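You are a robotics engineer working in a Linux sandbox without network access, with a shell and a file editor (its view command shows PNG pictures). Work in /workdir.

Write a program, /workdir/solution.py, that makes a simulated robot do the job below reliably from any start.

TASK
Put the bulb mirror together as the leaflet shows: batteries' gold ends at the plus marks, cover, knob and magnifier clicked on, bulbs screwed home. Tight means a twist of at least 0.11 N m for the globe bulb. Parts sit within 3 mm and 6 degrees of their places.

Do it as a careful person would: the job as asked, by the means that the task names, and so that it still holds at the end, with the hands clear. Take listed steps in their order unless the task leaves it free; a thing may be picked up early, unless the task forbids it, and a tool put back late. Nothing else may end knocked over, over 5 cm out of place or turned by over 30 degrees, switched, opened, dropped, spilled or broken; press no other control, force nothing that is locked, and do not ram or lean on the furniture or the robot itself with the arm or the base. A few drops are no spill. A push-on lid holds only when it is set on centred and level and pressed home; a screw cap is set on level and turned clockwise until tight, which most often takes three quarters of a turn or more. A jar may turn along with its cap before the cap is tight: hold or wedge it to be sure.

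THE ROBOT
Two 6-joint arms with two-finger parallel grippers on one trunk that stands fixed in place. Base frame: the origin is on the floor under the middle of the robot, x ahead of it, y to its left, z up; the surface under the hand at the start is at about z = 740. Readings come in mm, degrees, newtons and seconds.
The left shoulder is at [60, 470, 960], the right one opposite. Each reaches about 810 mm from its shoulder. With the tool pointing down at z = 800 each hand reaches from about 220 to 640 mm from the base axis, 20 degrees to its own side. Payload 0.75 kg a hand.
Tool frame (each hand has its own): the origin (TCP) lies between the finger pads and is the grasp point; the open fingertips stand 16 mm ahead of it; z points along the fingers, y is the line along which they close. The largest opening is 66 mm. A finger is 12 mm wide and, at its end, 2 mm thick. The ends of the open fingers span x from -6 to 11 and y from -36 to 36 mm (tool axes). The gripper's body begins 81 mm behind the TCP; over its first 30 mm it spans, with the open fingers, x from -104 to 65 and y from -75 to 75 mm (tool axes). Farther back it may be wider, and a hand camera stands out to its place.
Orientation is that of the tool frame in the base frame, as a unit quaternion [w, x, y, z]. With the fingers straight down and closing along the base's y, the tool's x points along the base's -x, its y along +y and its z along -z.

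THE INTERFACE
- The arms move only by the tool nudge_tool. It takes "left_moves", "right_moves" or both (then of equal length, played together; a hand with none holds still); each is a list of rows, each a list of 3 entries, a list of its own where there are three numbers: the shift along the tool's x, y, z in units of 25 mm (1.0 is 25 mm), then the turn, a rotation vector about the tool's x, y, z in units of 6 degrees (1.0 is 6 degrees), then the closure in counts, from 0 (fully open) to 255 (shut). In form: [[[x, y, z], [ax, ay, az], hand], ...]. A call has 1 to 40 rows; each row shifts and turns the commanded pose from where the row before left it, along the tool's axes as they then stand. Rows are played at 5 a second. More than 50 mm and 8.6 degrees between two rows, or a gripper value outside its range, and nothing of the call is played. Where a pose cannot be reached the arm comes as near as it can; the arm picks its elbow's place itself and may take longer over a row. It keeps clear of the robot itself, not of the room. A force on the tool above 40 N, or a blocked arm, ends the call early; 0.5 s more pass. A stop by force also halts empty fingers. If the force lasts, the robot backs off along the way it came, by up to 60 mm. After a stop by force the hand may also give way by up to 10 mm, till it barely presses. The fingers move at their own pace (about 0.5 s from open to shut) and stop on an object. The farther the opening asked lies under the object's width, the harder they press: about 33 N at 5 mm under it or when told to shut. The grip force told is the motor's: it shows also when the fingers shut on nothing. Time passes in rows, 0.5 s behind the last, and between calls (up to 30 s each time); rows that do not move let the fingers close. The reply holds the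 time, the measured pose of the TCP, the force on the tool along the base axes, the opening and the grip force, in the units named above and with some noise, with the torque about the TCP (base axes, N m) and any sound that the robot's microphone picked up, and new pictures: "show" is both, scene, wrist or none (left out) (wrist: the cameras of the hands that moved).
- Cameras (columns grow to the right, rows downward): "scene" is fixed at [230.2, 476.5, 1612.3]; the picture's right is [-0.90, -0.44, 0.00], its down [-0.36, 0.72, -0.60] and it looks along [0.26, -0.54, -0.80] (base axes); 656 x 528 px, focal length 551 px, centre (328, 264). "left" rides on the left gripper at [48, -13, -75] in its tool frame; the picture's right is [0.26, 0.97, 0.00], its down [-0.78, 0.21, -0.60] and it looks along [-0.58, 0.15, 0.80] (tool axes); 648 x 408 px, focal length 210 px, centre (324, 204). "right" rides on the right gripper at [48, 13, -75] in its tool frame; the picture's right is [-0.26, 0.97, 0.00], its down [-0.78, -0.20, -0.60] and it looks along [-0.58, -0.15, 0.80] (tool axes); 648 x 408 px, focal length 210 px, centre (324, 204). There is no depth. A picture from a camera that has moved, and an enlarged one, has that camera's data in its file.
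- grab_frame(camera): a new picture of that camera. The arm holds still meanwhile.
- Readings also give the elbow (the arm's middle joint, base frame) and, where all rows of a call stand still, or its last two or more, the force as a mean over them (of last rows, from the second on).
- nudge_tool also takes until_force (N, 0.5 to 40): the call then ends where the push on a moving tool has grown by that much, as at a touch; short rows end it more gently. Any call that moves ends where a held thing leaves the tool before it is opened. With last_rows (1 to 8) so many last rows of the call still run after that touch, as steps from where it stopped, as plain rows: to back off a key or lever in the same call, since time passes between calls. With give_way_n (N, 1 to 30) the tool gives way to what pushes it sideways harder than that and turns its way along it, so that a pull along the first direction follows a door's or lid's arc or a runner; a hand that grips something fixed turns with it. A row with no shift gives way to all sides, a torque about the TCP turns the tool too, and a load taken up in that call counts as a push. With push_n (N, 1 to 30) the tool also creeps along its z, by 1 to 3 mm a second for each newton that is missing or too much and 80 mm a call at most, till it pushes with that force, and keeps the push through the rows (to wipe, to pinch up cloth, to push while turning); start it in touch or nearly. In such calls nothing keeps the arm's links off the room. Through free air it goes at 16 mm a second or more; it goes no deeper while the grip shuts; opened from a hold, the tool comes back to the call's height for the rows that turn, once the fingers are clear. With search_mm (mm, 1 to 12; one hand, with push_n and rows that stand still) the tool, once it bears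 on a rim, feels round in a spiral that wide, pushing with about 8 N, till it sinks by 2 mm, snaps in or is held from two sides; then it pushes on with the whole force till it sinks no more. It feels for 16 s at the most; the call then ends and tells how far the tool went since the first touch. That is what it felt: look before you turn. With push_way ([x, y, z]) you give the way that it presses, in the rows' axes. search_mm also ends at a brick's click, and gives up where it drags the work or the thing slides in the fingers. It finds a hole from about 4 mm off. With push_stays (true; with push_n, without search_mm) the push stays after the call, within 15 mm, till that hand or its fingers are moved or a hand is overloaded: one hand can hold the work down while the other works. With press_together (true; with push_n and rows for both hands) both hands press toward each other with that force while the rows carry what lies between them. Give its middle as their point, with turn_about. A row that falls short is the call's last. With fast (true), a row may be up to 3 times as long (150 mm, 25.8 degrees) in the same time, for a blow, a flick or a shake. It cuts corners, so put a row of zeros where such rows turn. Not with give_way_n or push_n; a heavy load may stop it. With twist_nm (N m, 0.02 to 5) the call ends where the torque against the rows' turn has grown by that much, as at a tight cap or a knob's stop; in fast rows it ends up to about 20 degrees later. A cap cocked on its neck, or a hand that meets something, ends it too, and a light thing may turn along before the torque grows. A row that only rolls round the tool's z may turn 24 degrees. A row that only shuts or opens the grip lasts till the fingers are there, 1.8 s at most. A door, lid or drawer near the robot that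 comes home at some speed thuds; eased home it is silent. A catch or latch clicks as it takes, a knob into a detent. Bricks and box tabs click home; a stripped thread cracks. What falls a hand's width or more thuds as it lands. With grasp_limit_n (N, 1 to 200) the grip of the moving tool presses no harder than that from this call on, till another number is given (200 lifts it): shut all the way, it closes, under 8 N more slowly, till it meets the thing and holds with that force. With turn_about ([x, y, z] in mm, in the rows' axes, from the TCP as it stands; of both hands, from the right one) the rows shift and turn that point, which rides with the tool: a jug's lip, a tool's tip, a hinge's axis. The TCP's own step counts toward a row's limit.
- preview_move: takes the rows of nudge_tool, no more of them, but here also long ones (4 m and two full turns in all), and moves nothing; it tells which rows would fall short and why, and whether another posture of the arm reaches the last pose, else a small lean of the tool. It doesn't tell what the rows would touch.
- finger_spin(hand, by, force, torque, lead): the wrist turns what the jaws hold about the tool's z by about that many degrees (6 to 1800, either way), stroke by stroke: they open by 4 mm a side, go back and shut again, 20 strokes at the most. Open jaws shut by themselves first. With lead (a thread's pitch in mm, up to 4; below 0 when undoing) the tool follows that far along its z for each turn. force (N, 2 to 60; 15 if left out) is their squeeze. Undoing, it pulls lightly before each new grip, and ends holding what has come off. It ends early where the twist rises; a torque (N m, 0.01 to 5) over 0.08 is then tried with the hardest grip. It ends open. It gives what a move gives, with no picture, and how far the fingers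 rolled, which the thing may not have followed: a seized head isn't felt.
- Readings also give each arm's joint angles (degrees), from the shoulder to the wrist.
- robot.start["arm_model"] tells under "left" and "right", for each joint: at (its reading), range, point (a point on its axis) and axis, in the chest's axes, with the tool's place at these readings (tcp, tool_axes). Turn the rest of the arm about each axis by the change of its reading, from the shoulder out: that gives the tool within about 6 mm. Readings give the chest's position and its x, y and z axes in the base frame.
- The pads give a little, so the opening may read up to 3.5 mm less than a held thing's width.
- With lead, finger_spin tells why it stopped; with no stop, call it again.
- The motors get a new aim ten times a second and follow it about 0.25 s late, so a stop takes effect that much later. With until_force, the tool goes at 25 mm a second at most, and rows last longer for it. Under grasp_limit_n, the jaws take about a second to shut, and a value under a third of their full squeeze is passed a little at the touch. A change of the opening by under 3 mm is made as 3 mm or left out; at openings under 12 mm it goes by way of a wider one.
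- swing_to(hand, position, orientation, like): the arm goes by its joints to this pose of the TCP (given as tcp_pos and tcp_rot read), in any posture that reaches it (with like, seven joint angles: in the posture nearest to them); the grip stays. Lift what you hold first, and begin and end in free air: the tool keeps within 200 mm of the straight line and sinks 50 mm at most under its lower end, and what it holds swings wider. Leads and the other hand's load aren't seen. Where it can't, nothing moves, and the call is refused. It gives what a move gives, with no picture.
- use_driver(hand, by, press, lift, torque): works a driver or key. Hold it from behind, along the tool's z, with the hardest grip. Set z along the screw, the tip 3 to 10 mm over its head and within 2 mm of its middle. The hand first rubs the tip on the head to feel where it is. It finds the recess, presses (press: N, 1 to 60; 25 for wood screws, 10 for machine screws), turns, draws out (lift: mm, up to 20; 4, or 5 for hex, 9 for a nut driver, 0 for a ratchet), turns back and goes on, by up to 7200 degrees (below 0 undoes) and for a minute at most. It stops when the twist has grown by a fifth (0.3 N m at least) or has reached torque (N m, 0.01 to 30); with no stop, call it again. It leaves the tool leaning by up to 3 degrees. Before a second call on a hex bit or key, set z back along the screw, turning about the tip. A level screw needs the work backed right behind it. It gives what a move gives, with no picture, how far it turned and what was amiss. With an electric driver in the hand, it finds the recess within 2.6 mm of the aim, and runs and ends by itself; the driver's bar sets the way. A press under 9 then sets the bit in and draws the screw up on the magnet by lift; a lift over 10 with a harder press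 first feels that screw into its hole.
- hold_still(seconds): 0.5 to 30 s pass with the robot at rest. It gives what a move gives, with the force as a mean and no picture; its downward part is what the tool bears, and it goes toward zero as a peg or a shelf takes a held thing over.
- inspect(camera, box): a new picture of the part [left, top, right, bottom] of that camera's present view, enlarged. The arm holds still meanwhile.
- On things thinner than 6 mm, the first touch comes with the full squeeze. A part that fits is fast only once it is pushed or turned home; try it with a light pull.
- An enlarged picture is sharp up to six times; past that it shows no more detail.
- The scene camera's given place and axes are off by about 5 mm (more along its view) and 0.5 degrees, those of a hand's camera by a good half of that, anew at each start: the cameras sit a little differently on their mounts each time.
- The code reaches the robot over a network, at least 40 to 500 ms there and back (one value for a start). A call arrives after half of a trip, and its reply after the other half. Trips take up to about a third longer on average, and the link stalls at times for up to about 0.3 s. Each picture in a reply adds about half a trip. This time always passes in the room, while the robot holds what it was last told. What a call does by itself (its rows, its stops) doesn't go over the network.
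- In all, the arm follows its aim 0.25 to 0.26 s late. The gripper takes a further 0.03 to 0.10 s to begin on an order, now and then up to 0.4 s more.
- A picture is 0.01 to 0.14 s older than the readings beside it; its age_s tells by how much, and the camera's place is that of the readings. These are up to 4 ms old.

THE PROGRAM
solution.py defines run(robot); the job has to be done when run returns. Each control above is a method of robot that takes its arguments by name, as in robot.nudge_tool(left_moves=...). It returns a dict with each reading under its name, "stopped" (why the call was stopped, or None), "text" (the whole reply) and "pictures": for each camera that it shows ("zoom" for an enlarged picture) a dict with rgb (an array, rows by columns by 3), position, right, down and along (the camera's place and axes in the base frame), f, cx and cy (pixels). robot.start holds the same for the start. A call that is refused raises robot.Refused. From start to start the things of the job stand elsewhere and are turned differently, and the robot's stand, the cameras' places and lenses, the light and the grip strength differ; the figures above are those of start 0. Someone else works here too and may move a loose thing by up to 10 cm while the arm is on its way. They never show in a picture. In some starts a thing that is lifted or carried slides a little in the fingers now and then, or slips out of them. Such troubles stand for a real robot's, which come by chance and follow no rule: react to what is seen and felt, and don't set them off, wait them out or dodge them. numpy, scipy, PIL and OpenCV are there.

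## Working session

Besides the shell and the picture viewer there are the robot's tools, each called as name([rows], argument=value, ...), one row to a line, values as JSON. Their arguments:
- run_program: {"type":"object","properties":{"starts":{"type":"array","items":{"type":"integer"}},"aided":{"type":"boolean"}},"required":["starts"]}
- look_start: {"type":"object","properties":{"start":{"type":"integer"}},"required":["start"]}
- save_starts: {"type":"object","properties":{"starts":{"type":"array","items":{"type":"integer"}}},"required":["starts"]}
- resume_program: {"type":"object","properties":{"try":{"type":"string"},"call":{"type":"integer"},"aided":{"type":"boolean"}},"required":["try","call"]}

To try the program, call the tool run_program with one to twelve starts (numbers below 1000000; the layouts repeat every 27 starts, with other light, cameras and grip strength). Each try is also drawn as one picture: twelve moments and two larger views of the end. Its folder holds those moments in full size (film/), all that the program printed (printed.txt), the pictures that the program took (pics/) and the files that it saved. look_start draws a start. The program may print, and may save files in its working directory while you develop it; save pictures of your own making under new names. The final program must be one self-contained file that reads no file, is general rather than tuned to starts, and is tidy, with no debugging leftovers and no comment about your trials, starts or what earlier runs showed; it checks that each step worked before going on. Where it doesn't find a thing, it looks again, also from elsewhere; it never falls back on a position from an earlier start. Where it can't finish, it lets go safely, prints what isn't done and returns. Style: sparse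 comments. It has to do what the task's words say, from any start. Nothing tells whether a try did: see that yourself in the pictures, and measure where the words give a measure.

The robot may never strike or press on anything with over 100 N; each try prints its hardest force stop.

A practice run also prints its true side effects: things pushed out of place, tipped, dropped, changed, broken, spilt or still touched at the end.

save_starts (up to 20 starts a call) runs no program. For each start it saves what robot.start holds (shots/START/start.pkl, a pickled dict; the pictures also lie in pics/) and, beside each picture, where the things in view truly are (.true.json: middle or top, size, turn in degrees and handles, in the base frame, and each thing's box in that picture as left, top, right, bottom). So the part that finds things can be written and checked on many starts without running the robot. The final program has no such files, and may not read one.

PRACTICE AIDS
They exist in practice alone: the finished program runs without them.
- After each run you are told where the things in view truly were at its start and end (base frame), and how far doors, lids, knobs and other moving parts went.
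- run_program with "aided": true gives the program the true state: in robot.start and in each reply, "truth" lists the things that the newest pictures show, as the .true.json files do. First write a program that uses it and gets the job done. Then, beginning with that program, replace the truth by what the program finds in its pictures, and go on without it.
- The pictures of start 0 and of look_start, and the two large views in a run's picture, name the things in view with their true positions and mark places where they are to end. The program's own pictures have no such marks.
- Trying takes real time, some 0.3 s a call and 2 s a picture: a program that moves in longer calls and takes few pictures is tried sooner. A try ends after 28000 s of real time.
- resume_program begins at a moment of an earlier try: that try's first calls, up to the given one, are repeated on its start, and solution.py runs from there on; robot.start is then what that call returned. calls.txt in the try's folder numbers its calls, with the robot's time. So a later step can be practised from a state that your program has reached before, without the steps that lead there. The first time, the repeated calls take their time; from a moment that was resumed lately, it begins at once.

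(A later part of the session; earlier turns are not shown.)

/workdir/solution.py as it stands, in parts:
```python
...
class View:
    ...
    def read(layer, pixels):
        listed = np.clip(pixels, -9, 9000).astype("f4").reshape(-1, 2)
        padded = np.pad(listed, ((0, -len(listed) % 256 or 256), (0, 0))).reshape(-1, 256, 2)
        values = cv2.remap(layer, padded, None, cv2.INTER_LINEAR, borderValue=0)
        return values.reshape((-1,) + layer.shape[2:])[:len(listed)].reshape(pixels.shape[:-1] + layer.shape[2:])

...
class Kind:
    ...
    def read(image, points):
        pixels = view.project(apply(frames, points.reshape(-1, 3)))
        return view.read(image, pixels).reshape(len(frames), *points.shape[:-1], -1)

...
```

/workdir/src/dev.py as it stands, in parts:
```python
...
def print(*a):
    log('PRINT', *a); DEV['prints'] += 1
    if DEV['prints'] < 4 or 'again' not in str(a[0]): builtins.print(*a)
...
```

View /workdir/chk2072.png

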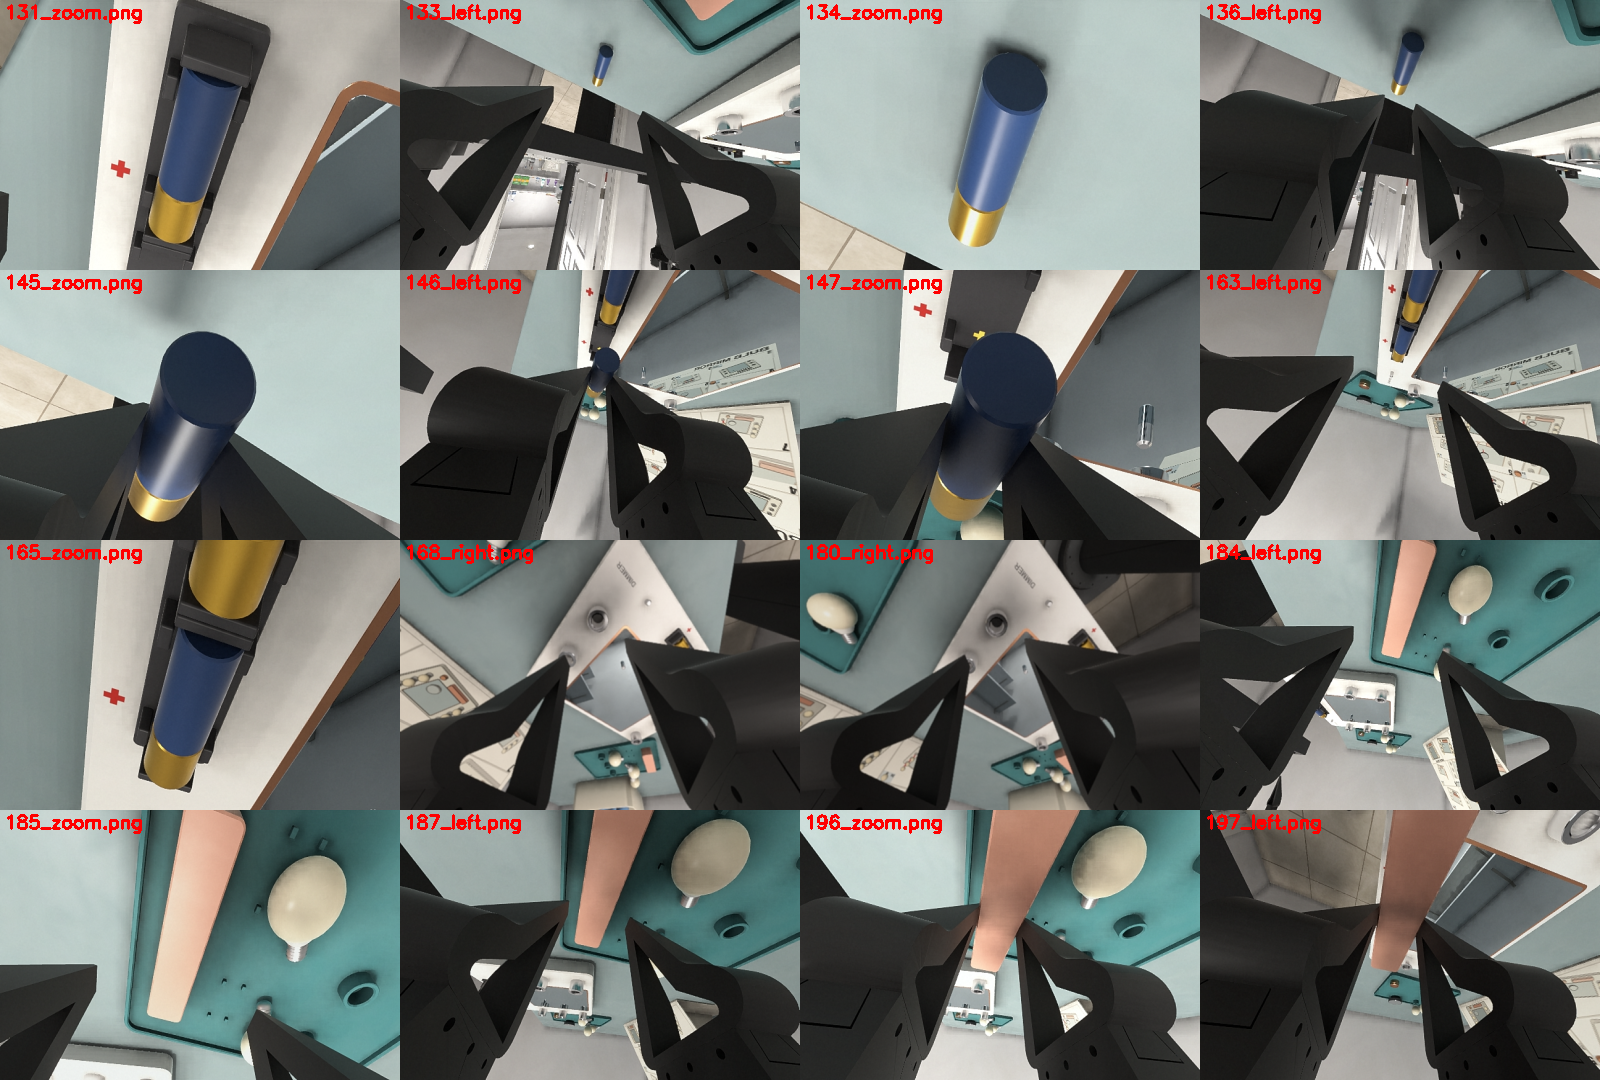

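View /workdir/runs/049_start2072/film.png

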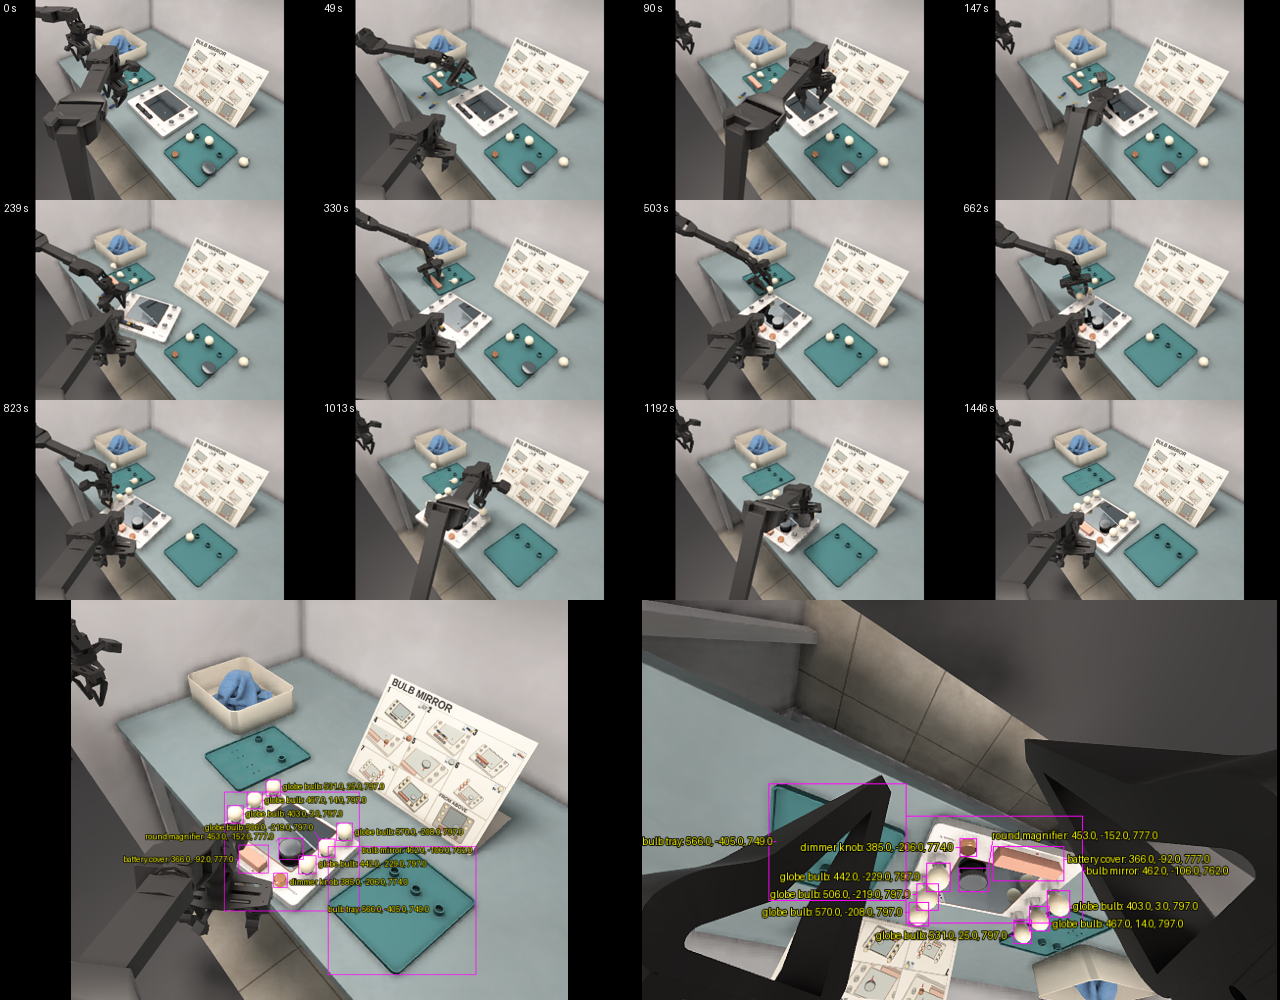

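```bash
cd /workdir && python3 - <<'E'
import cv2, numpy as np, json
a=cv2.imread('runs/049_start2072/pics/165_zoom.png'); b=cv2.imread('runs/049_start2045/pics/168_zoom.png')
print(a.shape,b.shape)
h=620
r=lambda im:cv2.resize(im,(int(im.shape[1]*h/im.shape[0]),h))
g=lambda im:(255*(im/255.)**0.6).astype(np.uint8)
cv2.imwrite('chk2072b.png',np.hstack([g(r(a)),g(r(b))]))
for f in ['runs/049_start2072/pics/165_zoom.json','runs/049_start2045/pics/168_zoom.json']:
    try: print(open(f).read())
    except Exception as e: print(e)
E
grep -n -i "batter" solution.py | head -60
```

```text
(408, 648, 3) (408, 648, 3)
{"position": [343.8, -32.9, 865.5], "right": [0.8028, 0.584, -0.1207], "down": [0.2304, -0.1168, 0.966], "along": [0.55, -0.8033, -0.2283], "f": 902.0, "cx": 287.5, "cy": 654.6, "age_s": 0.106}
{"position": [352.1, -26.9, 873.1], "right": [0.8065, 0.5814, -0.1076], "down": [0.2601, -0.1853, 0.9476], "along": [0.531, -0.7923, -0.3006], "f": 942.4, "cx": 274.7, "cy": 614.2, "age_s": 0.051}
1:"""Assembles the bulb mirror: batteries, cover, knob, magnifier, then the six bulbs."""
574:BATTERY = Kind("battery", 2,
590:KINDS = (BATTERY, COVER, KNOB, MAGNIFIER, BULB)
672:    slacks = {BATTERY: (0.3, 10, 6, 4, 4, 6), COVER: (6, 5, 4, 4, 4, 6), BULB: (10, 10, 0.01, 5, 5, 5)}
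1221:    return [[Seat(f"battery {n + 1}", BATTERY, bay + 10 * EZ) for n, bay in enumerate(BAYS)],
1365:TWINS = {BATTERY: pose(about(EX, [0, -8, 8, -16, 16])), COVER: ROUND[::18], KNOB: ROUND, MAGNIFIER: ROUND, BULB: ROUND}
1366:HOLDS = {BATTERY: np.vstack([holds(BATTERY, range(-40, 41, 5), flip) for flip in (0, 180)]),
1518:        return shift(0, 0, np.clip(depth + 2, 0, 3.5) * (part.kind is not BATTERY)) @ grasp
1682:CLEAR_AT = {BATTERY: 15, COVER: 20, KNOB: 11, MAGNIFIER: 11, BULB: 12}
1683:ENTERED_AT = {BATTERY: 7, COVER: 6, KNOB: 5, MAGNIFIER: 5, BULB: 4}
1686:# Pushes along the mirror that slide a battery's nub off its terminal, or the cover off the holder's base.
1687:SHOVES = {BATTERY: [-EX], COVER: [EX, -EX, EY, -EY]}
```

View /workdir/chk2072b.png

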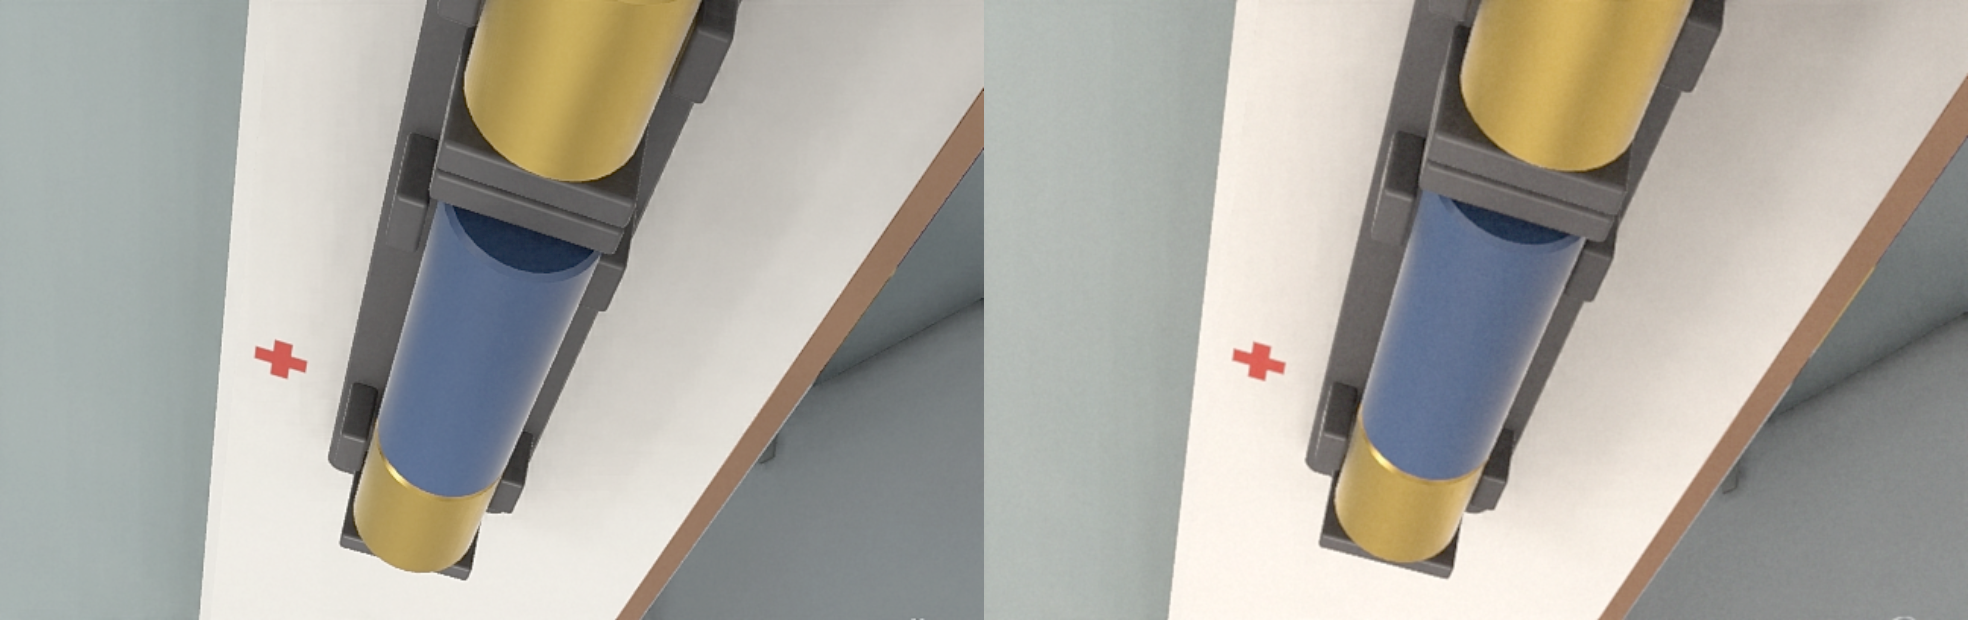

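```bash
cd /workdir && sed -n 1675,1900p solution.py
```

```text
def upright(part):
    return part.pose if part.kind is BULB else pose(swing(part.pose[:3, 2], EZ) @ part.pose[:3, :3], part.place)


# ---------------------------------------------------------------- the job

# How high over its seat a part passes clear, and how low it has to come to count as having entered.
CLEAR_AT = {BATTERY: 15, COVER: 20, KNOB: 11, MAGNIFIER: 11, BULB: 12}
ENTERED_AT = {BATTERY: 7, COVER: 6, KNOB: 5, MAGNIFIER: 5, BULB: 4}
# Where to aim, ahead and sideways, after so many misses.
HOPS = 1.7 * np.array([(0, 0, 0), (0, 0, 0), (1, 0, 0), (-1, 0, 0), (0, 1, 0), (0, -1, 0)])
# Pushes along the mirror that slide a battery's nub off its terminal, or the cover off the holder's base.
SHOVES = {BATTERY: [-EX], COVER: [EX, -EX, EY, -EY]}
THREAD_PITCH, LAST_ROLL = 2.8, 160
# The wrist's roll and the camera's distance for the looks at the mirror that calibrate an arm.
CALIBRATION_VIEWS = [(0, 290), (60, 220), (130, 220), (0, 195), (-60, 220), (-130, 220),
                     (-30, 250), (30, 250), (0, 270)]
# How far back and up from a tool pose to take a look, and how much worse that view is.
RETREATS = np.array([(0.85, 0.2, 0), (0.6, 0.45, 0.7), (0.3, 0.7, 1.4), (0, 0.9, 2.1), (1, 0.7, 9), (1.2, 1.2, 12),
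                     (0, 0.55, 2.8)])


class Job:
    def __init__(self, robot):
        self.rig = Rig(robot)
        self.arms, self.bench = self.rig.arms, Bench(self.rig)
        self.planner = Planner(self.bench)
        self.parking = {arm: self.rig.parking_place(arm) for arm in self.arms}
        self.mirror_known, self.in_reach_for, self.worker = False, None, self.rig.right

    @property
    def mishaps(self):
        """What may go wrong in a step: a failed check, a refused call, or a picture that no fit makes sense of."""
        return Trouble, self.rig.robot.Refused, ValueError, cv2.error

    # moving and looking

    def park(self, arms):
        for arm in arms:
            if norm((self.parking[arm] - arm.frame)[:3, 3]) > 30:
                arm.travel(self.parking[arm], self.bench.relief())

    def move(self, arm, goal, **options):
        self.park([other for other in self.arms if other is not arm])
        self.worker = arm
        return arm.travel(goal, self.bench.relief(), **options)

    def look_from(self, arm, goal):
        return self.rig.look(arm, self.move(arm, goal, rest=2, show="wrist"))

    def look_at(self, arm, tool, away=80):
        """Looks from a little way back of a tool pose."""
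        frames = np.array([shift(0, 0, away * up) @ tool @ shift(0, 0, -away * back) for back, up, _ in RETREATS])
        cost = effort(arm, frames, self.bench.relief(), hand_skin(arm.width)) + RETREATS[:, 2]
        return self.look_from(arm, frames[cost.argmin() if cost.min() < HOPELESS else -1])

    def look_over(self, arm, place, distance):
        """Looks at all that is round a place."""
        frames, fault = self.rig.viewpoints(arm, place * [1, 1, 0] + circle(110, MIRROR_TOP), distance)
        relief = self.bench.relief()
        fault += 9 * (relief.depths(frames, hand_skin(arm.width), relief.wide)[0] > -45)
        return self.look_from(arm, frames[fault.argmin()])

    def find_mirror(self):
        """Looks for the mirror anywhere on the table, from above and then from each hand."""
        rig = self.rig
        self.park([arm for arm in self.arms if not arm.load])
        for arm in (None, *([arm for arm in self.arms if arm.load] or self.arms)):
            view = self.look_from(arm, arm.pointing([400, arm.sign * 120, 1010], -EZ)) if arm else rig.overview()
            for guess, _ in sweep(view, mirror_probes(view), MIRROR_TOP, range(0, 360, 10))[:2]:
                rig.expect_mirror(guess, 12)
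                close = rig.look(arm) if arm else rig.zoom(None, apply(guess, box((-175, 175), (-140, 140), (0,))))
                close.hide_all(self.bench.fitted_pieces())
                if rig.fit_mirror(close, 0.66) is not None:
                    self.mirror_known, self.in_reach_for = True, None
                    return
        raise Trouble("the mirror was not found")

    def follow_mirror(self, view, least, doubts=(1.5, 12)):
        """Whether a view shows the mirror at or near its known place."""
        view.hide_all(self.bench.fitted_pieces(), 4)
        spread = self.rig.spread.copy()
        for doubt in doubts:
            self.rig.doubt_mirror(doubt)
            if self.rig.fit_mirror(view, least + 0.005 * doubt) is not None:
                return True
            self.rig.spread = spread.copy()
        return False

    def sight_mirror(self, arm, tool, away=65):
        """Measures the mirror from near a tool pose. Where glare spoils that, a wider view has to bear it out."""
        close = self.look_at(arm, tool, away)
        if self.follow_mirror(close, 0.65):
            return
        if not self.follow_mirror(self.look_over(arm, self.rig.mirror[:3, 3], 220), 0.6):
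            self.mirror_known = False
            raise Trouble("the mirror is not where it was")
        self.follow_mirror(self.look_at(arm, tool, away), 0.42, (0.5,))

    def calibrate(self, arm):
        rig, mounts, good = self.rig, [], 0
        for roll, distance in CALIBRATION_VIEWS:
            frames, fault = rig.viewpoints(arm, apply(rig.mirror, FRAME_EDGE[0][::4]), distance, roll, 20)
            places = frames[:, :3, 3] - rig.mirror[:3, 3]
            fault += 9 * ((places[:, 0] > 10) | (places[:, 2] < 80))
            reply = self.move(arm, frames[fault.argmin()], rest=2, show="wrist")
            mount, share = mount_by_fingers(arm, rig.hand_view(arm, reply["pictures"][arm.side], masked=False))
            if share > 0.6:
                mounts.append(step_of(inv(arm.given_mount) @ mount))
                arm.mount = arm.given_mount @ moved(np.median(mounts, axis=0))
            good += rig.fit_mirror(rig.look(arm, reply)) is not None
            if good == 6:
                break
        if good < 3 or not mounts:
            self.mirror_known = False
            raise Trouble(f"the {arm.side} hand's camera could not be calibrated")
        arm.calibrated = True

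    def loose(self, kind):
        return [part for part in self.bench.loose if part.kind is kind]

    def survey(self, kind=None):
        """Looks the table over: all of it, or till a part of this kind is found."""
        self.bench.sharpness[:] = 0
        for arm in sorted(self.arms, key=lambda arm: arm is not self.worker):
            arm.grip(OPENING)
            for _ in range(4):
                gain, frame = self.planner.lookout(arm)
                if gain < 0.03 or self.loose(kind):
                    break
                self.bench.observe(self.look_from(arm, frame), missed=kind)
        if not self.loose(kind):
            self.park(self.arms)
            self.bench.observe(self.rig.overview(), missed=kind)
        self.bench.chart()

    def search_round(self, arm, place):
        """Looks for loose parts round a place, on the mirror and beside it."""
        arm.lost_at = None
        arm.grip(OPENING)
        view = self.look_over(arm, place, 220)
        if self.bench.on_mirror(place, 100):
            self.follow_mirror(view, 0.65)
            self.bench.observe(view, on_mirror=True)
        self.bench.observe(view)

    def close_fit(self, arm, kind, guess, slack, hidden=()):
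        """Fits a part in an enlarged picture. Gives the fit and the view."""
        view = self.rig.zoom(arm, apply(guess, kind.hull + 9 * unit(kind.hull)))
        view.hide_all(hidden)
        near, sought = (kind.fit(view, guess, slack, start) for start in (guess, kind.seek(view, guess, slack)))
        return sought if sought.share > near.share + 0.06 else near, view

    def sight_part(self, arm, part, tool):
        """Measures a loose part from near a tool pose. Tells whether it points another way than it seemed to."""
        kind, bench, place, axis = part.kind, self.bench, part.place, part.pose[:3, 2]
        arm.grip(OPENING)
        bench.observe(self.look_at(arm, tool), bench.on_mirror(place))
        if part not in bench.loose or part.kind is not kind or norm(part.place - place) > 25:
            raise Trouble(f"the {kind.name} has been moved")
        others = bench.loose_pieces(but=[part])
        slack = perch_slack(kind) if bench.on_mirror(place) else rest_slack(kind, part.pose)
        fit, view = self.close_fit(arm, kind, part.pose, slack, others)
        if fit.share < 0.38:
            bench.loose.remove(part)
            raise Trouble(f"the {kind.name} is not where it was")
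        part.pose = find_cap(view, fit.pose) if kind is BULB and fit.pose[2, 2] < 0.9 else fit.pose
        return angle(axis, part.pose[:3, 2]) > 15

    def view_load(self, arm, turn, slip):
        """Measures how the part sits in the hand."""
        load, guess = arm.load, arm.frame @ arm.load.pose
        askew = turn if load.kind is BULB else 1.0
        axes = np.kron(np.eye(2), load.pose[:3, :3])
        slack = axes.T @ spread_of([askew, turn, askew, slip, 0.3, slip]) @ axes
        fit, view = self.close_fit(arm, load.kind, guess, slack)
        if fit.share > 0.5:
            load.pose = inv(view.tool) @ fit.pose
        if load.kind is BULB:
            frame, score = aim_cap(view, pose(guess[:3, :3], (view.tool @ load.pose)[:3, 3]))
            if score > 1.1:
                load.pose = inv(view.tool) @ frame

    # handling

    def come_down(self, arm, goal, point, clear):
        """Takes exact aim over the goal, and goes down from the clear height till the tool is held up."""
        for _ in range(3):
            self.move(arm, shift(0, 0, clear + 4 * STAGE) @ goal)
            if arm.descend(shift(0, 0, clear) @ goal, point) < 1.1:
                break
        arm.clicked = False
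        arm.descend(goal, point, aiming=False)

    def grab(self, arm, grasp, width):
        """Comes down round a thing and grips it."""
        opening = arm.width
        arm.go(shift(0, 0, 4 * STAGE) @ grasp)
        arm.descend(grasp)
        if (arm.frame - grasp)[2, 3] < 3.5:
            arm.grip(0, grasp_limit_n=200)
            if abs(arm.width - width) < 3.5:
                return
            arm.grip(opening)
        arm.rise(35)
        raise Trouble(f"the {arm.side} hand missed its grip")

    def pull_mirror(self, pull):
        """Slides the mirror over the table by one of its empty sockets."""
        arm, before = pull.arm, self.rig.mirror
        tools = inv(before) @ pull.tools
        arm.grip(gape(KNOB))
        self.sight_mirror(arm, before @ tools[0], 80)
        if norm((self.rig.mirror - before)[:3, 3]) > 10:
            return
        tools = self.rig.mirror @ tools
        self.move(arm, shift(0, 0, 25) @ tools[0])
        self.grab(arm, tools[0], 24)
        start, path = arm.frame, arm.joints_for(tools[1:])
        drag = 8 * unit((tools[-1] - tools[0])[:3, 3])
        ahead = np.array([min(1, n / 4) * arm.torques(q, (0, 0, 0), drag) / STIFFNESS for n, q in enumerate(path, 1)])
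        arm.follow(path, ahead)
        arm.relax()
        arm.grip(gape(KNOB))
        self.rig.expect_mirror(arm.frame @ inv(start) @ self.rig.mirror, 10)
        self.sight_mirror(arm, arm.frame, 80)
```

```bash
cd /workdir; cat build.sh; ls runs | tail -30
```

```text
#!/bin/bash
# usage: build.sh dev ['resume=("018_start0",98), stop=lambda job: ...'] | exp [name] | final
cd /workdir
case $1 in
 exp) cat src/[a-w]_*.py src/dev.py src/${2:-exp}.py > solution.py;;
 dev) (cat src/[a-w]_*.py src/dev.py; printf 'def run(robot):\n    dev_run(robot, %s)\n' "$2") > solution.py;;
 final) cat src/[a-w]_*.py > solution.py;;
esac
python -c "import ast;ast.parse(open('solution.py').read())"
042_start1026
042_start1027
043_start1027
043_start109
043_start136
043_start82
044_start1027
045_start1027
046_start1027
047_start163
047_start190
047_start217
047_start244
047_start271
047_start298
047_start325
047_start352
048_start1027
049_start2026
049_start2029
049_start2036
049_start2038
049_start2040
049_start2041
049_start2043
049_start2045
049_start2050
049_start2053
049_start2068
049_start2072
```

```bash
cd /workdir && sed -n 1900,2175p solution.py
```

```text
        self.sight_mirror(arm, arm.frame, 80)

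    def stroke_out(self, part, arm, tools):
        """Strokes a part with the shut fingers, so that it rolls or slides to where it can be gripped."""
        before = part.place
        if self.sight_part(arm, part, tools[0]):
            raise Trouble(f"the {part.kind.name} lies otherwise than it seemed")
        tools = shift(part.place - before) @ tools
        arm.grip(0)
        self.come_down(arm, tools[0], FINGERTIP, 10)
        arm.go(tools[1], pace=3, rest=2)
        arm.rise(30)
        self.bench.loose.remove(part)
        self.search_round(arm, part.place)

    def fetch(self, step, seat):
        kind, bench = seat.kind, self.bench
        if not self.loose(kind):
            self.survey(kind)
        for arm in self.arms:
            if not self.loose(kind):
                self.search_round(arm, self.rig.mirror[:3, 3])
        if not self.loose(kind):
            raise Trouble(f"no {kind.name} was found")
        cost, arm, part, grasp = self.planner.pickup(seat, self.loose(kind), self.arms)
        stroke = cost > 8 and self.planner.stroke(part)
        hindered = cost > 11 and not bench.on_mirror(part.place) and (not stroke or part.gap_to(self.rig.mirror) < 40)
        pull = hindered and bench.wanted(BULB) and self.planner.pull_aside(step, seat, self.loose(kind), cost)
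        if pull:
            return self.pull_mirror(pull)
        if stroke:
            return self.stroke_out(part, *stroke)
        if len(part.tried) > 3 or self.planner.stretch(part.place).min() > 760:
            bench.loose.remove(part)
            raise Trouble(f"the {kind.name} has to be found anew")
        if cost >= HOPELESS - 10:
            arm = self.planner.nearer_arm(part.place)
            way = leanings([heading(part.place - arm.shoulder)], np.array([35]))[0]
            part.tried.append(arm.pointing(part.place, way, CHANCE.uniform(-30, 30)))
            self.sight_part(arm, part, part.tried[-1])
            raise Trouble(f"the {kind.name} cannot be gripped as it seemed to lie")
        turned = self.sight_part(arm, part, grasp)
        true_cost, _, _, grasp = self.planner.pickup(seat, [part], [arm])
        part.tried.append(grasp)
        if true_cost > (8 if turned else max(cost, 6) + 5):
            raise Trouble(f"the {kind.name} lies otherwise than it seemed")
        self.pick_up(arm, part, grasp)

    def pick_up(self, arm, part, grasp):
        kind, bench = part.kind, self.bench
        arm.grip(gape(kind))
        view = self.look_from(arm, shift(0, 0, 30) @ grasp)
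        if bench.is_gone(part, view):
            bench.loose.remove(part)
            raise Trouble(f"the {kind.name} has been moved")
        held = inv(grasp) @ upright(part)
        self.grab(arm, self.planner.over_rims(part, grasp), kind.width)
        held[[0, 2], 3] = (inv(arm.frame) @ part.pose)[[0, 2], 3]
        bench.loose.remove(part)
        arm.load = Part(kind, held)
        arm.rise(35, rest=2)
        self.view_load(arm, 10 if kind is BULB or bench.on_mirror(part.place) else 3, 2)

    def lay_down(self, arm, tool):
        load = arm.load
        self.move(arm, shift(0, 0, 10) @ tool)
        arm.descend(tool, aiming=False)
        arm.let_go(gape(load.kind))
        self.bench.loose.append(Part(load.kind, arm.frame @ load.pose))
        arm.rise(35)

    def insert(self, arm, seat):
        """Sets the held part into its seat, or lays it down to be taken in a better way."""
        kind, load = seat.kind, arm.load

        def plan():
            cost, frames = self.planner.fitting(arm, seat, load.pose[None], self.bench.relief())
            return cost[0] + len(load.tried), frames[0]

        cost, goal = plan()
        if cost > 5:
            other, spot = self.planner.laying(arm, seat)
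            if other < cost or cost >= HOPELESS:
                return self.lay_down(arm, spot)
        self.sight_mirror(arm, goal)
        self.view_load(arm, 6, 2.5)
        cost, goal = plan()
        if cost >= HOPELESS:
            return
        shoves = [self.rig.mirror[:3, :3] @ way for way in SHOVES.get(kind, [])]
        bias = sum(shoves, np.zeros(3))
        goal = shift(about(EZ, heading(goal[:3, 1]) + 90) @ HOPS[seat.misses % len(HOPS)] - 0.6 * bias) @ goal
        point = apply(load.pose, BULB_TIP * (kind is BULB))

        def held_up():
            return arm.miss(goal, point)[2] > ENTERED_AT[kind] and not arm.clicked

        self.come_down(arm, goal, point, CLEAR_AT[kind])
        arm.bear(goal, point, 2 if kind is BULB else 5)
        for way in shoves:
            if not arm.clicked:
                arm.bear(goal, point, 5, 4.5 * way)
        if held_up():
            arm.bear(goal, point, 4 if kind is BULB else 9)
        if held_up():
            load.tried.append(goal)
            seat.misses += 1
            arm.rise(25)
            raise Trouble(f"{seat.name} did not enter")
        if kind is not BULB and not arm.clicked:
            arm.bear(goal, point, 13, 5 * bias)
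        arm.relax()
        arm.let_go(kind.width + 10)
        seat.filled, seat.arm, seat.tool, seat.presses = True, arm, inv(self.rig.mirror) @ goal, 0
        arm.rise(25)
        seat.clicked = arm.clicked and kind is not BULB

    def inspect_seat(self, arm, seat, tool):
        """The pose of the part in this seat, against its right one. One that is askew or gone is loose again."""
        arm.grip(OPENING)
        self.sight_mirror(arm, tool)
        kind, place = seat.kind, self.rig.mirror @ seat.pose
        if kind is BULB:
            others = self.bench.fitted_pieces(but=[seat])
            fit, _ = self.close_fit(arm, kind, shift(0, 0, LOOSE_FIT / 2) @ place, (3, 3, 2, 1.5, 1.5, 4), others)
        else:
            fit, _ = self.close_fit(arm, kind, shift(0, 0, 0 if seat.clicked else 2) @ place, perch_slack(kind))
        miss = inv(place) @ fit.pose
        aside = norm(miss[:2, 3])
        askew = aside > 5 if kind is BULB else aside > 3 or angle(miss[:3, 2], EZ) > 7 or seat.presses > 1
        if not seat.clicked and (fit.share < 0.4 or askew):
            seat.filled, seat.misses = False, seat.misses + 1
            if fit.share < 0.4:
                arm.lost_at = place[:3, 3]
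            else:
                self.bench.loose.append(Part(kind, fit.pose, blur=0.1))
            raise Trouble(f"{seat.name} does not sit right")
        return miss

    def press_home(self, seat):
        """Presses on the part with the shut fingers, harder and harder, till it clicks."""
        arm, kind = seat.arm, seat.kind
        if not seat.clicked:
            top = self.rig.mirror @ seat.pose @ shift(0, 0, kind.hull[:, 2].max())
            tool = pose((self.rig.mirror @ seat.tool)[:3, :3], top[:3, 3]) @ shift(-FINGERTIP)
            arm.grip(0)
            self.come_down(arm, tool, FINGERTIP, 8)
            for force in (10, 16, 21, 25, 29, 33):
                done = arm.clicked or arm.bear(tool, FINGERTIP, force, rest=1)["stopped"]
                if done or norm(arm.read("wrist_force")) > 33:
                    break
            arm.rise(25)
            seat.clicked, seat.presses = arm.clicked, seat.presses + 1
        self.inspect_seat(arm, seat, self.rig.mirror @ seat.tool)
        if not seat.clicked:
            raise Trouble(f"{seat.name} did not click")
        seat.done = True

    def screw_home(self, seat, arm, way):
        """Rolls the bulb down with a light grip, stroke by stroke, and tightens it."""
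        centre = self.planner.entry(seat)[:3, 3]

        def tool(roll):
            return arm.pointing(centre, way, roll) @ shift(0, 0, -8)

        def easy_roll(rolls, span):
            # With the closing line in the plane of the tool's lean, the pads neither tip the bulb nor add a twist.
            return max(rolls, key=lambda roll: abs(tool(roll + span / 2)[2, 1]) - abs(roll - arm.q[5]) / 4000)

        def take(roll, force):
            arm.renew_aim()
            arm.roll(roll - arm.q[5], rest=1)
            fit, _ = self.close_fit(arm, BULB, shift(centre), (1, 1, 1, 4, 4, 2), self.bench.fitted_pieces(but=[seat]))
            if fit.share > 0.6:
                centre[:] = fit.pose[:3, 3]
            if arm.descend(tool(roll)) > 1.5:
                arm.descend(tool(roll))
            arm.grip(0, grasp_limit_n=force)
            if abs(arm.width - BULB.width) > 3.5:
                raise Trouble(f"{seat.name} could not be gripped")

        def tighten():
            take(easy_roll(range(-140, 111, 10), 36), 20)
            stop = arm.roll(36, pace=4, rest=3, twist_nm=0.33)["stopped"]
            tight = "torque" in stop if stop else -arm.read("wrist_torque") @ arm.frame[:3, 2] > 0.22
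            arm.grip(48)
            return tight

        height = np.clip(self.inspect_seat(arm, seat, tool(-60))[2, 3], 0, LOOSE_FIT)
        centre[:] = apply(self.rig.mirror @ seat.pose, height * EZ)
        first = easy_roll(range(-150, -89, 5), 60)
        arm.grip(48)
        self.move(arm, shift(0, 0, 6) @ tool(first))
        for _ in range(8):
            take(first, 9)
            pace = 24 if height > 2.5 else 14
            stop = arm.roll(LAST_ROLL - first, pace, twist_nm=0.07 + 0.1 * norm(way[:2]))["stopped"]
            sunk = THREAD_PITCH * (arm.q[5] - first) / 360
            height, centre[2] = height - sunk, centre[2] - sunk
            arm.grip(48)
            if (stop or height < -1) and tighten():
                seat.done = self.inspect_seat(arm, seat, tool(np.clip(arm.q[5], -90, 90)))[2, 3] < 3.5
                break
        if not seat.done:
            raise Trouble(f"{seat.name} did not screw home")

    # the order of work

    def advance(self, step):
        """Does the next thing that this step needs."""
        if not self.mirror_known:
            return self.find_mirror()
        for arm in self.arms:
            if not arm.calibrated:
                return self.calibrate(arm)
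        if not self.bench.charted:
            return self.survey()
        seat = max((seat for seat in step if not seat.done),
                   key=lambda seat: (seat.filled, self.planner.stretch(self.planner.entry(seat)[:3, 3]).min()))
        for arm in self.arms:
            if arm.load:
                return self.insert(arm, seat)
            if arm.lost_at is not None:
                return self.search_round(arm, arm.lost_at)
        pull = self.in_reach_for is not step and self.planner.pull_into_reach(step)
        if pull:
            return self.pull_mirror(pull)
        screwing = seat.kind is BULB and self.planner.screwing(seat)
        if screwing is None:
            self.in_reach_for = None
            raise Trouble(f"{seat.name} is out of reach")
        self.in_reach_for = step
        if not seat.filled:
            return self.fetch(step, seat)
        return self.screw_home(seat, *screwing) if screwing else self.press_home(seat)

    def complete(self, step):
        troubles = 0
        for _ in range(45 + 25 * len(step)):
            if all(seat.done for seat in step) or troubles > 16 + 6 * len(step):
                break
            try:
                self.advance(step)
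            except self.mishaps as trouble:
                print(f"{trouble}; trying again")
                troubles += 1
                self.free_hands()
        return all(seat.done for seat in step)

    def free_hands(self):
        for arm in self.arms:
            if arm.closure == 255 and not arm.load:
                arm.grip(arm.width + 12)

    def withdraw(self):
        for arm in sorted(self.arms, key=lambda arm: arm is not self.worker):
            for _ in range(3):
                try:
                    if arm.load:
                        self.lay_down(arm, self.planner.laying(arm)[1])
                    self.park([arm])
                    break
                except self.mishaps as trouble:
                    print(trouble)

    def work(self):
        for step in self.bench.steps:
            if not self.complete(step):
                break
        self.withdraw()
        left = [seat.name for seat in self.bench.seats if not seat.done]
        print("Not done: " + ", ".join(left) if left else "The bulb mirror is put together.")


def run(robot):
    Job(robot).work()
```

```bash
cd /workdir && cat > solution.py <<'E'
def run(robot):
    print(robot.start.get("truth"))
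    for camera in ("left", "scene"):
        for thing in robot.grab_frame(camera=camera).get("truth") or []:
            if any(word in str(thing) for word in ("batter", "mirror")):
                print(camera, thing)
E
```

```text
(no output)
```

resume_program(try="049_start2072", call=164, aided=true)

```text
start 2072: the program ran to its end; ended at 341 s after 2 calls; force stops 0; side effects: mir cover is still touched; picture: runs/050_start2072/film.png
truly, at the start (base frame, mm): bulb mirror middle [597.0, -102.0, 762.0], turned -90.0 degrees; battery middle [409.0, 190.0, 747.0], turned -162.0 degrees; battery middle [415.0, 82.0, 747.0], turned 13.0 degrees; battery cover middle [518.0, 233.0, 756.0], turned -91.0 degrees; dimmer knob middle [464.0, -349.0, 753.0], turned -123.0 degrees; round magnifier middle [523.0, -483.0, 755.0], turned 17.0 degrees; globe bulb middle [599.0, 372.0, 755.0], turned 128.0 degrees; globe bulb middle [583.0, 264.0, 760.0], turned -100.0 degrees; globe bulb middle [607.0, 173.0, 760.0], turned 154.0 degrees; globe bulb middle [583.0, -322.0, 761.0], turned -23.0 degrees; globe bulb middle [611.0, -404.0, 775.0], turned -90.0 degrees; globe bulb middle [670.0, -556.0, 755.0], turned -44.0 degrees; battery tray middle [613.0, 230.0, 749.0], turned -91.0 degrees; bulb tray middle [566.0, -405.0, 749.0], turned -90.0 degrees
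truly, at the end (base frame, mm): bulb mirror middle [447.0, -69.0, 762.0], turned -80.0 degrees; battery middle [356.0, -83.0, 778.0], turned -81.0 degrees; battery cover middle [349.0, -39.0, 841.0], turned -80.0 degrees; dimmer knob middle [464.0, -349.0, 753.0], turned -123.0 degrees; round magnifier middle [523.0, -483.0, 755.0], turned 17.0 degrees; globe bulb middle [599.0, 372.0, 755.0], turned 128.0 degrees; globe bulb middle [584.0, 264.0, 760.0], turned -99.0 degrees; globe bulb middle [607.0, 173.0, 760.0], turned 153.0 degrees; globe bulb middle [583.0, -322.0, 761.0], turned -23.0 degrees; globe bulb middle [611.0, -404.0, 775.0], turned -90.0 degrees; globe bulb middle [670.0, -556.0, 755.0], turned -44.0 degrees; battery tray middle [613.0, 230.0, 749.0], turned -91.0 degrees; bulb tray middle [566.0, -405.0, 749.0], turned -90.0 degrees
: 128.0, 'tilt': 72, 'foot_top_z': [725.0, 785.0]}, {'name': 'globe bulb', 'centre': [584.0, 264.0, 760.0], 'size': [38.0, 38.0, 61.0], 'yaw': -99.0, 'tilt': 72, 'foot_top_z': [729.0, 792.0]}, {'name': 'globe bulb', 'centre': [607.0, 173.0, 760.0], 'size': [38.0, 38.0, 61.0], 'yaw': 153.0, 'tilt': 72, 'foot_top_z': [729.0, 792.0]}, {'name': 'globe bulb', 'centre': [583.0, -322.0, 761.0], 'size': [38.0, 38.0, 61.0], 'yaw': -23.0, 'tilt': 80, 'foot_top_z': [733.0, 789.0]}, {'name': 'globe bulb', 'centre': [611.0, -404.0, 775.0], 'size': [38.0, 38.0, 61.0], 'yaw': -90.0, 'tilt': 0, 'foot_top_z': [745.0, 806.0]}, {'name': 'globe bulb', 'centre': [670.0, -556.0, 755.0], 'size': [38.0, 38.0, 61.0], 'yaw': -44.0, 'tilt': 73, 'foot_top_z': [724.0, 786.0]}, {'name': 'battery tray', 'centre': [613.0, 230.0, 749.0], 'size': [210.0, 260.0, 19.0], 'yaw': -91.0, 'tilt': 0, 'foot_top_z': [740.0, 759.0]}, {'name': 'bulb tray', 'centre':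 [566.0, -405.0, 749.0], 'size': [210.0, 260.0, 19.0], 'yaw': -90.0, 'tilt': 0, 'foot_top_z': [740.0, 759.0]}]
left {'name': 'bulb mirror', 'centre': [447.0, -69.0, 762.0], 'size': [300.0, 236.0, 44.0], 'yaw': -80.0, 'tilt': 0, 'foot_top_z': [740.0, 784.0]}
left {'name': 'battery', 'centre': [356.0, -83.0, 778.0], 'size': [50.0, 14.0, 14.0], 'yaw': -81.0, 'tilt': 1, 'foot_top_z': [770.0, 785.0]}
left {'name': 'battery', 'centre': [346.0, -27.0, 776.0], 'size': [50.0, 14.0, 14.0], 'yaw': -81.0, 'tilt': 2, 'foot_top_z': [769.0, 784.0]}
left {'name': 'battery cover', 'centre': [349.0, -38.0, 841.0], 'size': [126.0, 29.0, 22.0], 'yaw': -80.0, 'tilt': 0, 'foot_top_z': [830.0, 852.0]}
left {'name': 'battery tray', 'centre': [613.0, 230.0, 749.0], 'size': [210.0, 260.0, 19.0], 'yaw': -91.0, 'tilt': 0, 'foot_top_z': [740.0, 759.0]}
scene {'name': 'bulb mirror', 'centre': [447.0, -69.0, 762.0], 'size': [300.0, 236.0, 44.0], 'yaw': -80.0, 'tilt': 0, 'foot_top_z': [740.0, 784.0]}
scene {'name': 'battery', 'centre': [356.0, -83.0, 778.0], 'size': [50.0, 14.0, 14.0], 'yaw': -81.0, 'tilt': 1, 'foot_top_z': [770.0, 785.0]}
scene {'name': 'battery', 'centre': [346.0, -27.0, 776.0], 'size': [50.0, 14.0, 14.0], 'yaw': -81.0, 'tilt': 2, 'foot_top_z': [769.0, 784.0]}
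scene {'name': 'battery cover', 'centre': [349.0, -39.0, 841.0], 'size': [126.0, 29.0, 22.0], 'yaw': -80.0, 'tilt': 0, 'foot_top_z': [830.0, 852.0]}
scene {'name': 'battery tray', 'centre': [613.0, 230.0, 749.0], 'size': [210.0, 260.0, 19.0], 'yaw': -91.0, 'tilt': 0, 'foot_top_z': [740.0, 759.0]}
```

```bash
cd /workdir && cp tools/final_049.py solution.py && md5sum solution.py && ls runs | tail -2
```

```text
69d259dbdebff85cda883fb823344bbc  solution.py
049_start2072
050_start2072
```

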